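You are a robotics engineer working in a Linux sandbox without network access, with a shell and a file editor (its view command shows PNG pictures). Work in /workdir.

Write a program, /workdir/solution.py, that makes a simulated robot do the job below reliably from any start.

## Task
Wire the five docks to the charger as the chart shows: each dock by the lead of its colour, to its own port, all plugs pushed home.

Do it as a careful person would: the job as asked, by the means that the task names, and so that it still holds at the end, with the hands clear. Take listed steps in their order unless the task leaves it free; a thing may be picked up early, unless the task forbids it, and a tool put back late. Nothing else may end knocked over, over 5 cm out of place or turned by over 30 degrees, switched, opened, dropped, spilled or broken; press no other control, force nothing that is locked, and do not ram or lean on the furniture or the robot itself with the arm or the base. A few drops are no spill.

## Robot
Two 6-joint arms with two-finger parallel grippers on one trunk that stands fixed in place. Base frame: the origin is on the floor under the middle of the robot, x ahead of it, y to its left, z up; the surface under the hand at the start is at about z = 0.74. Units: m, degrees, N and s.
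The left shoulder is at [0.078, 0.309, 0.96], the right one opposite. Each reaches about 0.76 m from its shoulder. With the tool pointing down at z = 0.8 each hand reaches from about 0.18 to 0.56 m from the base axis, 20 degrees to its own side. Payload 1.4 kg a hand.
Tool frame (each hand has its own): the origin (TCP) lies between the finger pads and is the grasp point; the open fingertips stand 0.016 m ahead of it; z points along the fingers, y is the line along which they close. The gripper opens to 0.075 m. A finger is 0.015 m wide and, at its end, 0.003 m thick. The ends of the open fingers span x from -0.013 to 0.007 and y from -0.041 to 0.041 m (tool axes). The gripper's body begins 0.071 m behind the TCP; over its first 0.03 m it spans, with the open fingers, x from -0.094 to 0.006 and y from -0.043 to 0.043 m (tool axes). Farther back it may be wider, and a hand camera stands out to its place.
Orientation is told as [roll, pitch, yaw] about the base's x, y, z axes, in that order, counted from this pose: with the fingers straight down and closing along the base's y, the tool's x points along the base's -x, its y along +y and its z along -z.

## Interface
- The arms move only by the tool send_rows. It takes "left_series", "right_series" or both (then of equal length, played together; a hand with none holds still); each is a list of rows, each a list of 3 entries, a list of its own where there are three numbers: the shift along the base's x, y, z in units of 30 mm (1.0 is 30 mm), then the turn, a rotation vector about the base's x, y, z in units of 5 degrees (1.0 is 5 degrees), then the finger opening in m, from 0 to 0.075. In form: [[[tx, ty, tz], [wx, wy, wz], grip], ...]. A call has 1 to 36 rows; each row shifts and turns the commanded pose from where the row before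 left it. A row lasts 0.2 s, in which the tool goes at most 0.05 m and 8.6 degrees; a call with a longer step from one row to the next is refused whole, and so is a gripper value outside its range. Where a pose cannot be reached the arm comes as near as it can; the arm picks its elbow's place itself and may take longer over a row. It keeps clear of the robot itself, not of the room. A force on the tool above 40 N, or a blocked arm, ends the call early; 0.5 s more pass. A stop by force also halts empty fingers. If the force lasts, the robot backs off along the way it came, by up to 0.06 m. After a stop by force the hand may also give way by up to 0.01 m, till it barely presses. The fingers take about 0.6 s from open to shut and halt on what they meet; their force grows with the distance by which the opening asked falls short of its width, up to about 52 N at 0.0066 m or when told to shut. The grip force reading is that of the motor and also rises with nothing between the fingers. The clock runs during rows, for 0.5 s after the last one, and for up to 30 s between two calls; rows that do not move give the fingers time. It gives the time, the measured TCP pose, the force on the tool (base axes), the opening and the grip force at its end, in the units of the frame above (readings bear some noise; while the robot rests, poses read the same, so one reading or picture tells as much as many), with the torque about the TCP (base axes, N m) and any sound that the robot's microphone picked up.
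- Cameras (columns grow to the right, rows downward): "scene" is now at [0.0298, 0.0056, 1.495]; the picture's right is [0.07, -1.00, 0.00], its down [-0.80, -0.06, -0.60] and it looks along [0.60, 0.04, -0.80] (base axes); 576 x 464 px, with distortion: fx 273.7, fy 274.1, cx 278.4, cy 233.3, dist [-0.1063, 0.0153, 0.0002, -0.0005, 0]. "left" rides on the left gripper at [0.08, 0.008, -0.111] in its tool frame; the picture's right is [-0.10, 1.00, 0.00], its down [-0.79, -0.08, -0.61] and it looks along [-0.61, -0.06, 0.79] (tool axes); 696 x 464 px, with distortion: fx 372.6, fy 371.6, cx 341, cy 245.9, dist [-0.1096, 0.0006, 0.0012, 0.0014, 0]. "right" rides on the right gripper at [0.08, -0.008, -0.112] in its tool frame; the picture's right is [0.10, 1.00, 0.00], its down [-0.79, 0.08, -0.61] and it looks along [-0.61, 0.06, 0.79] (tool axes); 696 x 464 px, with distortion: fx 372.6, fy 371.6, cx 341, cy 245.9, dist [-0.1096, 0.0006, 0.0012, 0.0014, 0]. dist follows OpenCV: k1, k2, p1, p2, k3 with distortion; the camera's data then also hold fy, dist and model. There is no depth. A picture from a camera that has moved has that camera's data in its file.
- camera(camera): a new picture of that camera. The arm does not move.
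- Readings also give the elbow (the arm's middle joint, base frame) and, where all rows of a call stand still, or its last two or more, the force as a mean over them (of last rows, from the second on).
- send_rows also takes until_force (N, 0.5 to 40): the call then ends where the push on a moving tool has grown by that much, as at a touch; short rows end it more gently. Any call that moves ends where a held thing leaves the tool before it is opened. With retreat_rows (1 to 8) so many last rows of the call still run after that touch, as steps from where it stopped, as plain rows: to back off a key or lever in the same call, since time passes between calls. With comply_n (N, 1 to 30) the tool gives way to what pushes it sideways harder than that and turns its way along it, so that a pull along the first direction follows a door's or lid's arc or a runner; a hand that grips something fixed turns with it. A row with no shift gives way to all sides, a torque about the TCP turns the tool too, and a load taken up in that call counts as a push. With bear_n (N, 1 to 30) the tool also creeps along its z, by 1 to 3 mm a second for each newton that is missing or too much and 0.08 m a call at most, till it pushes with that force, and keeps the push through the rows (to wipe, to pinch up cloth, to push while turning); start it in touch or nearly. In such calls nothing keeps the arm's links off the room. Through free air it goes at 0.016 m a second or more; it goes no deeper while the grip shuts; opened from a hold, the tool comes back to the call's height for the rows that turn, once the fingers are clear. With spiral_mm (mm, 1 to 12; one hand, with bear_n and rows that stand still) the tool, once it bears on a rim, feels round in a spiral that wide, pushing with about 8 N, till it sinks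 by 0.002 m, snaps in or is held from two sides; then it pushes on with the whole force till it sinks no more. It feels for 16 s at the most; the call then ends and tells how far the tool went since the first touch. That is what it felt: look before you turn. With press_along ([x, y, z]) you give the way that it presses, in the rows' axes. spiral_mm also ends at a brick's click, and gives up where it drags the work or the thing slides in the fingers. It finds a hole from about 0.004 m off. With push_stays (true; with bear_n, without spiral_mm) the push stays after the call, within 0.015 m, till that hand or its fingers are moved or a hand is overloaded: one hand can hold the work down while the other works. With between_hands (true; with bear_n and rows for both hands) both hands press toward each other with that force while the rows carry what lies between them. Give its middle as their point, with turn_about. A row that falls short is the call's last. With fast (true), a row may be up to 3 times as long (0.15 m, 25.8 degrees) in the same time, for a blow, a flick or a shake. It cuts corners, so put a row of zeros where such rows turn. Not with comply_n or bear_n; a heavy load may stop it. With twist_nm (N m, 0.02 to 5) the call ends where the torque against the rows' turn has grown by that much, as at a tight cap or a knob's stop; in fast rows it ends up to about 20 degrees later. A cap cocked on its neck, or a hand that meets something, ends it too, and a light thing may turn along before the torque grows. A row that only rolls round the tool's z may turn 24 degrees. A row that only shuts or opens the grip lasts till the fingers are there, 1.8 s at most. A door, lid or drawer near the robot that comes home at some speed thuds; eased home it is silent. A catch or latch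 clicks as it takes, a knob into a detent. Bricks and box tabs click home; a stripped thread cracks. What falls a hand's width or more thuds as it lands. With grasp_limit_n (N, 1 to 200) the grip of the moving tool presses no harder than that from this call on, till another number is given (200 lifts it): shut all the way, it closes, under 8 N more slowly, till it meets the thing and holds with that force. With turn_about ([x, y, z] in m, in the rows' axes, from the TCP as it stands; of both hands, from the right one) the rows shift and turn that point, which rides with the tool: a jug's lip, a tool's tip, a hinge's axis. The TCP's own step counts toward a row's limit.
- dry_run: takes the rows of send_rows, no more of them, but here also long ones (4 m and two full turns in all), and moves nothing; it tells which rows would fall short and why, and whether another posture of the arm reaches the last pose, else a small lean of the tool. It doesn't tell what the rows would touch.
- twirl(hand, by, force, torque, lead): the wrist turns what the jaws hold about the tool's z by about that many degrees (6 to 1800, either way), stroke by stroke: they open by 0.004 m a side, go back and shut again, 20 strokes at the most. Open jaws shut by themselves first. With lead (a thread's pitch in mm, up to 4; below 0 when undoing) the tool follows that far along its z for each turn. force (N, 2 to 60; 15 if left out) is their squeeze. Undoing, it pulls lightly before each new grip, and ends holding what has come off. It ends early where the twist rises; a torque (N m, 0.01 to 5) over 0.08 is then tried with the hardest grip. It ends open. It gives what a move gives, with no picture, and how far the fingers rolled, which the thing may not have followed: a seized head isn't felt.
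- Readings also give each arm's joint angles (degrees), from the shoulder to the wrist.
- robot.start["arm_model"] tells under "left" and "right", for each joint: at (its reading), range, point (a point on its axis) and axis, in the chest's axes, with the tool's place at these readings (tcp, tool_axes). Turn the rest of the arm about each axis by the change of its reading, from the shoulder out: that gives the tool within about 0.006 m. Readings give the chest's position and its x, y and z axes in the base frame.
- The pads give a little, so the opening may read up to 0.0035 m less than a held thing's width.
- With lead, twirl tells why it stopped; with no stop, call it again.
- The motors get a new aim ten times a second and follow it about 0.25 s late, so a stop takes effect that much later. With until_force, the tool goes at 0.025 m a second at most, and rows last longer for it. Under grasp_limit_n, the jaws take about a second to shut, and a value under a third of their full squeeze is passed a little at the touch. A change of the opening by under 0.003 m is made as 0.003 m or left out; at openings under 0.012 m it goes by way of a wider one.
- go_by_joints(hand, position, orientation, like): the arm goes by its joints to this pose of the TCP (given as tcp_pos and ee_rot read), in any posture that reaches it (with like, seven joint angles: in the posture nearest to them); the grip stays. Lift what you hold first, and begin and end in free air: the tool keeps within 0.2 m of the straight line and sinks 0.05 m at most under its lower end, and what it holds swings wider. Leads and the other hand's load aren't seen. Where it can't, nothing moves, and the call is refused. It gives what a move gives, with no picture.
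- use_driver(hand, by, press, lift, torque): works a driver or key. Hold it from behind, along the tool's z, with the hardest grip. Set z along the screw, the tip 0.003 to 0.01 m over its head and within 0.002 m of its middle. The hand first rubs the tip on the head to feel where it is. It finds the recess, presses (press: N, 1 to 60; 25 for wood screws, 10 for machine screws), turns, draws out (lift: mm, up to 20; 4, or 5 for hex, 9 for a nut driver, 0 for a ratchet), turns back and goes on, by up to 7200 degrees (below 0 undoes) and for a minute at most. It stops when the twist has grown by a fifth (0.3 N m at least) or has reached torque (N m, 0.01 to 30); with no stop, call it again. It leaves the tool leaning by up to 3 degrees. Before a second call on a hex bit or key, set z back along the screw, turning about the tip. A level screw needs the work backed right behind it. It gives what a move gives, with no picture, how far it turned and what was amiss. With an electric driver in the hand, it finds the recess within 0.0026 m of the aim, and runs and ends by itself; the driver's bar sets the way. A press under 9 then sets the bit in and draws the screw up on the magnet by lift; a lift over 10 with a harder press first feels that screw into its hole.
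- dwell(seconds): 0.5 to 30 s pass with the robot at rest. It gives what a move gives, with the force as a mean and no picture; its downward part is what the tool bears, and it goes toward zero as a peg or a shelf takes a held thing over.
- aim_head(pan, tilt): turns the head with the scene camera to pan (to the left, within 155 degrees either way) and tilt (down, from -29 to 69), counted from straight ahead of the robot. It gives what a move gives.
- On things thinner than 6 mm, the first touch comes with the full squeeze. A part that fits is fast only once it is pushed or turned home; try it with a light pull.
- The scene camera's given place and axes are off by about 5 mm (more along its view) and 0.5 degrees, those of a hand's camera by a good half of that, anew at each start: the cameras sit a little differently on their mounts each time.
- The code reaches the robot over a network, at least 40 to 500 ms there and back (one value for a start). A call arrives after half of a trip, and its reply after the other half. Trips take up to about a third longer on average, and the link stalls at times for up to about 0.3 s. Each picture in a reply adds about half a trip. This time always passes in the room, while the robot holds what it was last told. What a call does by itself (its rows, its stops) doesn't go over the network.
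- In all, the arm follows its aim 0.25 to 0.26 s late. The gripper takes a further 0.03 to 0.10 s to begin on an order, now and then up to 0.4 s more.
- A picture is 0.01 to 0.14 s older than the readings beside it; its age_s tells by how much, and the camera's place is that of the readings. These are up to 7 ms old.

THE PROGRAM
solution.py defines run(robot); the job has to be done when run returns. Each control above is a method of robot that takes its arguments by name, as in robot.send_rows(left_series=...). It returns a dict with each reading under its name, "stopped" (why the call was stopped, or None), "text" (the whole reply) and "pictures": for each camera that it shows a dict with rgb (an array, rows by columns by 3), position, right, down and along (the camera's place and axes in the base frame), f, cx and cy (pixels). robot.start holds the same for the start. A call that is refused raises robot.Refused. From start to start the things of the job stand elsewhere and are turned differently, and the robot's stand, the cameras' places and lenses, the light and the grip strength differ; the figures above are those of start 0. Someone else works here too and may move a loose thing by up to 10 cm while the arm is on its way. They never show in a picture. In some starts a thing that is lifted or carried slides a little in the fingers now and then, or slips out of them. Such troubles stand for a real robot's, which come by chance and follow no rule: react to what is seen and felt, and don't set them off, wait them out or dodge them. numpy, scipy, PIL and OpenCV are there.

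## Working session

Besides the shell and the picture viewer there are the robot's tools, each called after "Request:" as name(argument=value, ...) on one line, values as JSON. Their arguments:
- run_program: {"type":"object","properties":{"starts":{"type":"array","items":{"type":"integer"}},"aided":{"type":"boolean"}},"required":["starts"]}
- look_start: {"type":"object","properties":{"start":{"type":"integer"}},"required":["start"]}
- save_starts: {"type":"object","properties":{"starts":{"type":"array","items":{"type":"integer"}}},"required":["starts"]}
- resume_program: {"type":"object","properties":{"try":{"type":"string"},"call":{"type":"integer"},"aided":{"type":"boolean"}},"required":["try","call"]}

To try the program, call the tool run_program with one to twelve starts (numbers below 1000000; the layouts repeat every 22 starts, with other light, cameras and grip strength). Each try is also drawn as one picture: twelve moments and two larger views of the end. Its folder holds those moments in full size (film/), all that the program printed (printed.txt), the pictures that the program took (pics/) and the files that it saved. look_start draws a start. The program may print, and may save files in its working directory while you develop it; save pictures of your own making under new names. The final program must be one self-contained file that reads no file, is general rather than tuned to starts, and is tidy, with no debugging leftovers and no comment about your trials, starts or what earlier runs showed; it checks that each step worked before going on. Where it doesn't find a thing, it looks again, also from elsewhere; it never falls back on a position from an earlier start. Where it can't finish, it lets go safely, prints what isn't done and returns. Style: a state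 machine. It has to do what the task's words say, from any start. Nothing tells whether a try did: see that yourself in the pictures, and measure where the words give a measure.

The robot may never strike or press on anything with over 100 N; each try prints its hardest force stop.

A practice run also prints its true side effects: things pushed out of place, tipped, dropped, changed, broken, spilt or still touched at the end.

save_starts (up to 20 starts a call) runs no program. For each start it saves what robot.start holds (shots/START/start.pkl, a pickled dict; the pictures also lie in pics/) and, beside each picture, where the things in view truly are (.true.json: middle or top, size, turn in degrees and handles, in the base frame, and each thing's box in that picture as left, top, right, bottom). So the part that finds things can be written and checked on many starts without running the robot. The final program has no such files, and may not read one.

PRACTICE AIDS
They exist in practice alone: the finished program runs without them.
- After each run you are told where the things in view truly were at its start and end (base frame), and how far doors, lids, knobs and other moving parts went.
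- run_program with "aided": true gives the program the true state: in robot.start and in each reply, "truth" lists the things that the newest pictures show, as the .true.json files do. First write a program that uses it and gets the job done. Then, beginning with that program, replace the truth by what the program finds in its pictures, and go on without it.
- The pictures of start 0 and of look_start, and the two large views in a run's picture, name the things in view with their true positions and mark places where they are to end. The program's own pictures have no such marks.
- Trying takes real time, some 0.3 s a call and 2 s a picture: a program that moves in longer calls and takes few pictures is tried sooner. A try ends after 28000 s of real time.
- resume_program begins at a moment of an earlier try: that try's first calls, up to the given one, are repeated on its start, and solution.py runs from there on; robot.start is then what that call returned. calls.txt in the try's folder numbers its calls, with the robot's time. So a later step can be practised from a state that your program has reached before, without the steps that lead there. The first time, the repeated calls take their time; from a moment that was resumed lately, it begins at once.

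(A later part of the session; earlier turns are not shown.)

Request:
run_program(starts=[9,14,16,17,19,1,3,8], aided=true)

```text
start 9: the program ran to its end; ended at 1007 s after 396 calls; force stops 0; side effects: none; picture: runs/041_start9/film.png
truly, at the start (base frame, m): blue lead middle [0.33, 0.121, 0.742]; blue flat plug middle [0.291, 0.364, 0.745], turned 8.0 degrees; blue small plug middle [0.369, -0.121, 0.745], turned -171.0 degrees; green lead middle [0.251, 0.069, 0.743]; green flat plug middle [0.246, 0.314, 0.745], turned -1.0 degrees; green small plug middle [0.218, -0.166, 0.745], turned 157.0 degrees; pink lead middle [0.383, -0.025, 0.742]; pink flat plug middle [0.379, 0.221, 0.745], turned 1.0 degrees; pink small plug middle [0.386, -0.271, 0.745], turned -179.0 degrees; yellow lead middle [0.243, -0.028, 0.742]; yellow flat plug middle [0.222, 0.215, 0.745], turned 4.0 degrees; yellow small plug middle [0.261, -0.272, 0.745], turned -180.0 degrees; red lead middle [0.319, -0.027, 0.743]; red flat plug middle [0.329, 0.219, 0.746], turned -4.0 degrees; red small plug middle [0.319, -0.272, 0.745], turned -179.0 degrees; cordless face brush middle [0.513, -0.2, 0.865], turned -90.0 degrees
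truly, at the end (base frame, m): blue lead middle [0.324, 0.243, 0.755]; blue flat plug middle [0.451, 0.081, 0.774], turned -90.0 degrees; blue small plug middle [0.371, 0.43, 0.774], turned -89.0 degrees; green lead middle [0.295, 0.208, 0.762]; green flat plug middle [0.451, 0.117, 0.774], turned -90.0 degrees; green small plug middle [0.369, 0.34, 0.774], turned -89.0 degrees; pink lead middle [0.33, -0.085, 0.753]; pink flat plug middle [0.451, 0.009, 0.774], turned -90.0 degrees; pink small plug middle [0.451, -0.2, 0.774], turned -90.0 degrees; yellow lead middle [0.34, -0.141, 0.757]; yellow flat plug middle [0.451, 0.045, 0.774], turned -89.0 degrees; yellow small plug middle [0.371, -0.34, 0.774], turned -91.0 degrees; red lead middle [0.351, -0.223, 0.761]; red flat plug middle [0.451, -0.027, 0.774], turned -90.0 degrees; red small plug middle [0.37, -0.429, 0.774], turned -92.0 degrees; cordless toothbrush middle [0.433, 0.43, 0.883], turned -90.0 degrees
chart: the blue lead joins dock 1 and port 2, from the left
chart: the green lead joins dock 2 and port 1, from the left
chart: the pink lead joins dock 3 and port 4, from the left
chart: the red lead joins dock 5 and port 5, from the left
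chart: the yellow lead joins dock 4 and port 3, from the left
the red lead's dock plug is home
the yellow lead's dock plug is home
the pink lead's dock plug is home
the red lead's charger plug is home
the yellow lead's charger plug is home
the pink lead's charger plug is home
the blue lead's dock plug is home
the blue lead's charger plug is home
the green lead's dock plug is home
the green lead's charger plug is home
all five docks are wired

start 14: the program ran to its end; ended at 1015 s after 448 calls; force stops 0; side effects: none; picture: runs/041_start14/film.png
truly, at the start (base frame, m): blue lead middle [0.442, -0.039, 0.743]; blue flat plug middle [0.439, 0.2, 0.745], turned 1.0 degrees; blue small plug middle [0.374, -0.25, 0.75], turned 132.0 degrees; green lead middle [0.337, -0.176, 0.742]; green flat plug middle [0.345, 0.069, 0.745], turned -2.0 degrees; green small plug middle [0.329, -0.421, 0.745], turned 178.0 degrees; pink lead middle [0.5, -0.11, 0.742]; pink flat plug middle [0.492, 0.136, 0.745], turned 2.0 degrees; pink small plug middle [0.508, -0.356, 0.745], turned -178.0 degrees; yellow lead middle [0.367, -0.05, 0.742]; yellow flat plug middle [0.369, 0.196, 0.745], turned 0.0 degrees; yellow small plug middle [0.364, -0.297, 0.745], turned 179.0 degrees; red lead middle [0.426, -0.163, 0.742]; red flat plug middle [0.403, 0.077, 0.745], turned 2.0 degrees; red small plug middle [0.441, -0.403, 0.745], turned 179.0 degrees; cordless foot file middle [0.533, -0.44, 0.86], turned -90.0 degrees
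truly, at the end (base frame, m): blue lead middle [0.427, 0.152, 0.758]; blue flat plug middle [0.551, -0.019, 0.774], turned 90.0 degrees; blue small plug middle [0.47, 0.33, 0.774], turned -89.0 degrees; green lead middle [0.396, 0.108, 0.758]; green flat plug middle [0.551, 0.017, 0.773], turned -90.0 degrees; green small plug middle [0.47, 0.24, 0.774], turned -90.0 degrees; pink lead middle [0.433, -0.175, 0.752]; pink flat plug middle [0.551, -0.091, 0.774], turned -90.0 degrees; pink small plug middle [0.551, -0.3, 0.774], turned -90.0 degrees; yellow lead middle [0.44, -0.24, 0.758]; yellow flat plug middle [0.551, -0.055, 0.774], turned -90.0 degrees; yellow small plug middle [0.47, -0.44, 0.774], turned -91.0 degrees; red lead middle [0.453, -0.324, 0.756]; red flat plug middle [0.551, -0.127, 0.773], turned -90.0 degrees; red small plug middle [0.469, -0.529, 0.774], turned -93.0 degrees; cordless foot file middle [0.533, -0.44, 0.86], turned -90.0 degrees
chart: the blue lead joins dock 1 and port 2, from the left
chart: the green lead joins dock 2 and port 1, from the left
chart: the pink lead joins dock 3 and port 4, from the left
chart: the red lead joins dock 5 and port 5, from the left
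chart: the yellow lead joins dock 4 and port 3, from the left
the red lead's dock plug is home
the pink lead's dock plug is home
the yellow lead's dock plug is home
the pink lead's charger plug is home
the red lead's charger plug is home
the yellow lead's charger plug is home
the blue lead's dock plug is home
the blue lead's charger plug is home
the green lead's dock plug is home
the green lead's charger plug is home
all five docks are wired

start 16: the program ran to its end; ended at 1312 s after 503 calls; force stops 1, the hardest at 40 N; side effects: none; picture: runs/041_start16/film.png
truly, at the start (base frame, m): blue lead middle [0.451, 0.16, 0.743]; blue flat plug middle [0.427, 0.402, 0.745], turned -1.0 degrees; blue small plug middle [0.441, -0.077, 0.746], turned 165.0 degrees; green lead middle [0.373, 0.013, 0.742]; green flat plug middle [0.34, 0.256, 0.745], turned 8.0 degrees; green small plug middle [0.405, -0.23, 0.745], turned -172.0 degrees; pink lead middle [0.504, 0.087, 0.742]; pink flat plug middle [0.496, 0.333, 0.745], turned 2.0 degrees; pink small plug middle [0.511, -0.159, 0.745], turned -178.0 degrees; yellow lead middle [0.418, 0.093, 0.742]; yellow flat plug middle [0.369, 0.333, 0.745], turned 11.0 degrees; yellow small plug middle [0.466, -0.147, 0.745], turned -171.0 degrees; red lead middle [0.42, 0.078, 0.745]; red flat plug middle [0.435, 0.321, 0.748], turned -8.0 degrees; red small plug middle [0.419, -0.165, 0.745], turned 178.0 degrees; cordless nail buffer middle [0.533, -0.33, 0.861], turned -90.0 degrees
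truly, at the end (base frame, m): blue lead middle [0.429, 0.352, 0.756]; blue flat plug middle [0.551, 0.181, 0.774], turned 90.0 degrees; blue small plug middle [0.471, 0.53, 0.774], turned -89.0 degrees; green lead middle [0.396, 0.308, 0.758]; green flat plug middle [0.551, 0.217, 0.774], turned -90.0 degrees; green small plug middle [0.47, 0.44, 0.774], turned -90.0 degrees; pink lead middle [0.433, 0.02, 0.752]; pink flat plug middle [0.551, 0.109, 0.774], turned -90.0 degrees; pink small plug middle [0.551, -0.1, 0.774], turned -90.0 degrees; yellow lead middle [0.44, -0.042, 0.762]; yellow flat plug middle [0.551, 0.145, 0.774], turned -90.0 degrees; yellow small plug middle [0.471, -0.24, 0.774], turned -91.0 degrees; red lead middle [0.45, -0.124, 0.76]; red flat plug middle [0.551, 0.072, 0.774], turned -88.0 degrees; red small plug middle [0.47, -0.329, 0.774], turned -91.0 degrees; cordless toothbrush middle [0.533, 0.53, 0.883], turned -90.0 degrees
chart: the blue lead joins dock 1 and port 2, from the left
chart: the green lead joins dock 2 and port 1, from the left
chart: the pink lead joins dock 3 and port 4, from the left
chart: the red lead joins dock 5 and port 5, from the left
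chart: the yellow lead joins dock 4 and port 3, from the left
the yellow lead's dock plug is home
grasp: something is in the fingers' way at the pink lead's dock plug
the pink lead's dock plug is home
the red lead's dock plug is home
the red lead's charger plug is home
the pink lead's charger plug is home
grasp: the fingers closed to 0.0179 m on the yellow lead's charger plug
the yellow lead's charger plug is home
the blue lead's dock plug is home
the blue lead's charger plug is home
the green lead's dock plug is home
the green lead's charger plug is home
all five docks are wired

start 17: the program ran to its end; ended at 973 s after 439 calls; force stops 1, the hardest at 40 N; side effects: none; picture: runs/041_start17/film.png
truly, at the start (base frame, m): blue lead middle [0.39, -0.038, 0.745]; blue flat plug middle [0.496, 0.161, 0.745], turned -39.0 degrees; blue small plug middle [0.395, -0.272, 0.745], turned -170.0 degrees; green lead middle [0.298, -0.006, 0.742]; green flat plug middle [0.293, 0.24, 0.745], turned 1.0 degrees; green small plug middle [0.303, -0.251, 0.745], turned -179.0 degrees; pink lead middle [0.429, 0.06, 0.742]; pink flat plug middle [0.422, 0.305, 0.745], turned 2.0 degrees; pink small plug middle [0.44, -0.186, 0.745], turned -178.0 degrees; yellow lead middle [0.33, 0.118, 0.742]; yellow flat plug middle [0.327, 0.364, 0.745], turned 1.0 degrees; yellow small plug middle [0.333, -0.128, 0.745], turned -179.0 degrees; red lead middle [0.365, 0.089, 0.742]; red flat plug middle [0.362, 0.335, 0.745], turned 1.0 degrees; red small plug middle [0.368, -0.156, 0.745], turned -179.0 degrees; cordless face brush middle [0.563, -0.15, 0.865], turned -90.0 degrees
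truly, at the end (base frame, m): blue lead middle [0.376, 0.293, 0.754]; blue flat plug middle [0.501, 0.131, 0.774], turned -90.0 degrees; blue small plug middle [0.421, 0.48, 0.774], turned -89.0 degrees; green lead middle [0.346, 0.256, 0.759]; green flat plug middle [0.501, 0.167, 0.773], turned -90.0 degrees; green small plug middle [0.42, 0.39, 0.774], turned -89.0 degrees; pink lead middle [0.38, -0.036, 0.754]; pink flat plug middle [0.501, 0.059, 0.774], turned -90.0 degrees; pink small plug middle [0.501, -0.15, 0.774], turned -90.0 degrees; yellow lead middle [0.391, -0.091, 0.757]; yellow flat plug middle [0.501, 0.095, 0.774], turned -90.0 degrees; yellow small plug middle [0.421, -0.29, 0.774], turned -90.0 degrees; red lead middle [0.401, -0.174, 0.767]; red flat plug middle [0.501, 0.023, 0.773], turned -90.0 degrees; red small plug middle [0.42, -0.38, 0.774], turned -91.0 degrees; cordless toothbrush middle [0.483, 0.48, 0.883], turned -90.0 degrees
chart: the blue lead joins dock 1 and port 2, from the left
chart: the green lead joins dock 2 and port 1, from the left
chart: the pink lead joins dock 3 and port 4, from the left
chart: the red lead joins dock 5 and port 5, from the left
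chart: the yellow lead joins dock 4 and port 3, from the left
the yellow lead's dock plug is home
the pink lead's dock plug is home
the red lead's dock plug is home
the red lead's charger plug is home
grasp: something is in the fingers' way at the yellow lead's charger plug
the yellow lead's charger plug is home
the pink lead's charger plug is home
the blue lead's dock plug is home
the blue lead's charger plug is home
the green lead's dock plug is home
the green lead's charger plug is home
all five docks are wired

start 19: the program ran to its end; ended at 1437 s after 555 calls; force stops 1, the hardest at 40 N; side effects: none; picture: runs/041_start19/film.png
truly, at the start (base frame, m): blue lead middle [0.427, 0.0, 0.744]; blue flat plug middle [0.435, 0.243, 0.745], turned -10.0 degrees; blue small plug middle [0.445, -0.245, 0.745], turned -175.0 degrees; green lead middle [0.335, -0.087, 0.742]; green flat plug middle [0.335, 0.159, 0.745], turned 0.0 degrees; green small plug middle [0.335, -0.331, 0.745], turned -180.0 degrees; pink lead middle [0.53, -0.045, 0.742]; pink flat plug middle [0.54, 0.2, 0.745], turned -2.0 degrees; pink small plug middle [0.519, -0.291, 0.745], turned 178.0 degrees; yellow lead middle [0.404, 0.081, 0.742]; yellow flat plug middle [0.416, 0.326, 0.745], turned -3.0 degrees; yellow small plug middle [0.393, -0.165, 0.745], turned 177.0 degrees; red lead middle [0.447, -0.068, 0.745]; red flat plug middle [0.415, 0.174, 0.748], turned 5.0 degrees; red small plug middle [0.467, -0.307, 0.745], turned 175.0 degrees; cordless flosser middle [0.533, 0.29, 0.881], turned -90.0 degrees
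truly, at the end (base frame, m): blue lead middle [0.425, 0.193, 0.755]; blue flat plug middle [0.551, 0.031, 0.774], turned -90.0 degrees; blue small plug middle [0.471, 0.38, 0.774], turned -89.0 degrees; green lead middle [0.396, 0.155, 0.759]; green flat plug middle [0.551, 0.067, 0.773], turned -90.0 degrees; green small plug middle [0.47, 0.29, 0.774], turned -90.0 degrees; pink lead middle [0.43, -0.139, 0.751]; pink flat plug middle [0.551, -0.041, 0.773], turned -90.0 degrees; pink small plug middle [0.551, -0.25, 0.773], turned -90.0 degrees; yellow lead middle [0.441, -0.191, 0.757]; yellow flat plug middle [0.551, -0.005, 0.774], turned -90.0 degrees; yellow small plug middle [0.471, -0.39, 0.774], turned -90.0 degrees; red lead middle [0.45, -0.273, 0.761]; red flat plug middle [0.551, -0.077, 0.774], turned -89.0 degrees; red small plug middle [0.47, -0.479, 0.774], turned -93.0 degrees; cordless nail buffer middle [0.533, -0.48, 0.861], turned -90.0 degrees
chart: the blue lead joins dock 1 and port 2, from the left
chart: the green lead joins dock 2 and port 1, from the left
chart: the pink lead joins dock 3 and port 4, from the left
chart: the red lead joins dock 5 and port 5, from the left
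chart: the yellow lead joins dock 4 and port 3, from the left
the red lead's dock plug is home
the pink lead's dock plug is home
grasp: the fingers closed to 0.0175 m on the red lead's charger plug
grasp: something is in the fingers' way at the red lead's charger plug
the red lead's charger plug is home
the yellow lead's dock plug is home
the pink lead's charger plug is home
the yellow lead's charger plug is home
the blue lead's dock plug is home
the blue lead's charger plug is home
the green lead's dock plug is home
the green lead's charger plug is home
all five docks are wired

start 1: the program ran to its end; ended at 924 s after 402 calls; force stops 0; side effects: none; picture: runs/041_start1/film.png
truly, at the start (base frame, m): blue lead middle [0.378, -0.005, 0.742]; blue flat plug middle [0.368, 0.24, 0.745], turned 2.0 degrees; blue small plug middle [0.388, -0.251, 0.745], turned -178.0 degrees; green lead middle [0.285, -0.116, 0.742]; green flat plug middle [0.306, 0.128, 0.745], turned -3.0 degrees; green small plug middle [0.27, -0.36, 0.745], turned 175.0 degrees; pink lead middle [0.44, -0.035, 0.742]; pink flat plug middle [0.448, 0.211, 0.745], turned -2.0 degrees; pink small plug middle [0.433, -0.281, 0.745], turned 178.0 degrees; yellow lead middle [0.292, -0.004, 0.743]; yellow flat plug middle [0.274, 0.235, 0.745], turned -3.0 degrees; yellow small plug middle [0.313, -0.243, 0.745], turned 180.0 degrees; red lead middle [0.349, -0.084, 0.742]; red flat plug middle [0.349, 0.162, 0.745], turned 0.0 degrees; red small plug middle [0.349, -0.329, 0.745], turned -180.0 degrees; cordless flosser middle [0.483, 0.29, 0.881], turned -90.0 degrees
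truly, at the end (base frame, m): blue lead middle [0.379, 0.202, 0.755]; blue flat plug middle [0.501, 0.031, 0.774], turned 90.0 degrees; blue small plug middle [0.421, 0.38, 0.774], turned -89.0 degrees; green lead middle [0.346, 0.159, 0.757]; green flat plug middle [0.501, 0.067, 0.773], turned -89.0 degrees; green small plug middle [0.42, 0.29, 0.774], turned -90.0 degrees; pink lead middle [0.38, -0.136, 0.753]; pink flat plug middle [0.501, -0.041, 0.774], turned -90.0 degrees; pink small plug middle [0.501, -0.25, 0.774], turned -90.0 degrees; yellow lead middle [0.391, -0.192, 0.757]; yellow flat plug middle [0.501, -0.005, 0.774], turned -89.0 degrees; yellow small plug middle [0.421, -0.39, 0.774], turned -90.0 degrees; red lead middle [0.402, -0.275, 0.762]; red flat plug middle [0.501, -0.077, 0.774], turned -90.0 degrees; red small plug middle [0.42, -0.48, 0.774], turned -91.0 degrees; cordless nail buffer middle [0.483, -0.48, 0.861], turned -90.0 degrees
chart: the blue lead joins dock 1 and port 2, from the left
chart: the green lead joins dock 2 and port 1, from the left
chart: the pink lead joins dock 3 and port 4, from the left
chart: the red lead joins dock 5 and port 5, from the left
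chart: the yellow lead joins dock 4 and port 3, from the left
the red lead's dock plug is home
the pink lead's dock plug is home
the red lead's charger plug is home
the yellow lead's dock plug is home
the yellow lead's charger plug is home
the pink lead's charger plug is home
the blue lead's dock plug is home
the blue lead's charger plug is home
the green lead's dock plug is home
the green lead's charger plug is home
all five docks are wired

start 3: the program ran to its end; ended at 1697 s after 712 calls; force stops 2, the hardest at 40 N; side effects: none; picture: runs/041_start3/film.png
truly, at the start (base frame, m): blue lead middle [0.387, 0.136, 0.742]; blue flat plug middle [0.378, 0.382, 0.745], turned 2.0 degrees; blue small plug middle [0.394, -0.11, 0.745], turned -178.0 degrees; green lead middle [0.294, -0.012, 0.742]; green flat plug middle [0.288, 0.234, 0.745], turned 2.0 degrees; green small plug middle [0.301, -0.256, 0.745], turned -178.0 degrees; pink lead middle [0.442, 0.018, 0.742]; pink flat plug middle [0.457, 0.264, 0.745], turned -3.0 degrees; pink small plug middle [0.427, -0.227, 0.745], turned 177.0 degrees; yellow lead middle [0.363, 0.132, 0.745]; yellow flat plug middle [0.33, 0.368, 0.745], turned 6.0 degrees; yellow small plug middle [0.336, -0.096, 0.746], turned 162.0 degrees; red lead middle [0.361, -0.041, 0.742]; red flat plug middle [0.361, 0.197, 0.745], turned -3.0 degrees; red small plug middle [0.375, -0.28, 0.745], turned -178.0 degrees; cordless flosser middle [0.483, 0.39, 0.881], turned -90.0 degrees
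truly, at the end (base frame, m): blue lead middle [0.452, 0.2, 0.754]; blue flat plug middle [0.499, 0.131, 0.774], turned -90.0 degrees; blue small plug middle [0.422, 0.141, 0.747], turned -32.0 degrees; green lead middle [0.346, 0.257, 0.758]; green flat plug middle [0.501, 0.167, 0.773], turned -90.0 degrees; green small plug middle [0.419, 0.39, 0.774], turned -90.0 degrees; pink lead middle [0.383, -0.029, 0.753]; pink flat plug middle [0.501, 0.059, 0.774], turned -91.0 degrees; pink small plug middle [0.501, -0.15, 0.774], turned -90.0 degrees; yellow lead middle [0.392, -0.083, 0.756]; yellow flat plug middle [0.501, 0.095, 0.774], turned -89.0 degrees; yellow small plug middle [0.421, -0.289, 0.774], turned -94.0 degrees; red lead middle [0.401, -0.174, 0.761]; red flat plug middle [0.501, 0.023, 0.774], turned -89.0 degrees; red small plug middle [0.42, -0.38, 0.774], turned -92.0 degrees; cordless toothbrush middle [0.483, 0.48, 0.883], turned -90.0 degrees
chart: the blue lead joins dock 1 and port 2, from the left
chart: the green lead joins dock 2 and port 1, from the left
chart: the pink lead joins dock 3 and port 4, from the left
chart: the red lead joins dock 5 and port 5, from the left
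chart: the yellow lead joins dock 4 and port 3, from the left
the red lead's dock plug is home
the pink lead's dock plug is home
grasp: the fingers closed to 0.0175 m on the red lead's charger plug
the red lead's charger plug is home
the yellow lead's dock plug is home
grasp: the fingers closed to 0.0226 m on the yellow lead's charger plug
the yellow lead's charger plug is home
the pink lead's charger plug is home
grasp: the fingers closed to 0.0156 m on the blue lead's dock plug
grasp: the fingers closed to 0.0156 m on the blue lead's dock plug
grasp: the fingers closed to 0.016 m on the blue lead's dock plug
grasp: the fingers closed to 0.0156 m on the blue lead's dock plug
grasp: the fingers closed to 0.0152 m on the blue lead's dock plug
grasp: the fingers closed to 0.0148 m on the blue lead's dock plug
grasp: the fingers closed to 0.0101 m on the blue lead's dock plug
grasp: the fingers closed to 0.0101 m on the blue lead's dock plug
the blue lead's charger plug is home
the green lead's dock plug is home
the green lead's charger plug is home
the green lead's dock plug is not home
the green lead's dock plug is in, to be looked at
not done: the blue lead's dock plug

start 8: the program ran to its end; ended at 1196 s after 565 calls; force stops 0; side effects: none; picture: runs/041_start8/film.png
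truly, at the start (base frame, m): blue lead middle [0.406, 0.111, 0.742]; blue flat plug middle [0.403, 0.357, 0.745], turned 1.0 degrees; blue small plug middle [0.409, -0.135, 0.745], turned -179.0 degrees; green lead middle [0.32, 0.006, 0.742]; green flat plug middle [0.265, 0.243, 0.745], turned 23.0 degrees; green small plug middle [0.35, -0.236, 0.745], turned -172.0 degrees; pink lead middle [0.462, 0.104, 0.742]; pink flat plug middle [0.465, 0.35, 0.745], turned -1.0 degrees; pink small plug middle [0.459, -0.142, 0.745], turned 179.0 degrees; yellow lead middle [0.319, 0.126, 0.743]; yellow flat plug middle [0.301, 0.368, 0.745], turned 11.0 degrees; yellow small plug middle [0.324, -0.118, 0.745], turned -180.0 degrees; red lead middle [0.362, 0.105, 0.742]; red flat plug middle [0.364, 0.351, 0.745], turned 0.0 degrees; red small plug middle [0.361, -0.14, 0.745], turned 180.0 degrees; cordless foot file middle [0.483, -0.24, 0.86], turned -90.0 degrees
truly, at the end (base frame, m): blue lead middle [0.374, 0.345, 0.754]; blue flat plug middle [0.501, 0.181, 0.774], turned -91.0 degrees; blue small plug middle [0.421, 0.53, 0.774], turned -90.0 degrees; green lead middle [0.393, 0.266, 0.758]; green flat plug middle [0.501, 0.217, 0.774], turned -90.0 degrees; green small plug middle [0.42, 0.439, 0.774], turned -88.0 degrees; pink lead middle [0.387, 0.028, 0.753]; pink flat plug middle [0.501, 0.109, 0.774], turned -91.0 degrees; pink small plug middle [0.501, -0.1, 0.774], turned -90.0 degrees; yellow lead middle [0.393, 0.044, 0.754]; yellow flat plug middle [0.501, 0.145, 0.774], turned -90.0 degrees; yellow small plug middle [0.374, -0.163, 0.748], turned 162.0 degrees; red lead middle [0.399, -0.122, 0.761]; red flat plug middle [0.501, 0.073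, 0.774], turned -89.0 degrees; red small plug middle [0.419, -0.329, 0.774], turned -93.0 degrees; cordless toothbrush middle [0.483, 0.53, 0.883], turned -90.0 degrees
chart: the blue lead joins dock 1 and port 2, from the left
chart: the green lead joins dock 2 and port 1, from the left
chart: the pink lead joins dock 3 and port 4, from the left
chart: the red lead joins dock 5 and port 5, from the left
chart: the yellow lead joins dock 4 and port 3, from the left
the red lead's dock plug is home
grasp: something is in the fingers' way at the yellow lead's dock plug
grasp: the fingers closed to 0.0152 m on the yellow lead's dock plug
grasp: the fingers closed to 0.0152 m on the yellow lead's dock plug
grasp: the fingers closed to 0.0152 m on the yellow lead's dock plug
grasp: the fingers closed to 0.0155 m on the yellow lead's dock plug
grasp: the fingers closed to 0.01 m on the yellow lead's dock plug
grasp: the fingers closed to 0.01 m on the yellow lead's dock plug
the pink lead's dock plug is home
the red lead's charger plug is home
the pink lead's charger plug is home
the blue lead's dock plug is home
the blue lead's charger plug is home
the green lead's dock plug is home
the green lead's charger plug is home
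the yellow lead's charger plug is home
not done: the yellow lead's dock plug
```

```bash
cd /workdir; ls; wc -l src/*; ls runs 2>/dev/null | tail
```

```text
__pycache__
build.sh
dev
pics
runs
shots
solution.py
src
start0
tmp
   156 src/p1_core.py
   251 src/p2_arm.py
   191 src/p3_head.py
   199 src/p4_hand.py
   316 src/p5_plug.py
   200 src/p6_plan.py
   716 src/p7_job.py
  2029 total
040_start12
040_start121
041_start1
041_start14
041_start16
041_start17
041_start19
041_start3
041_start8
041_start9
```

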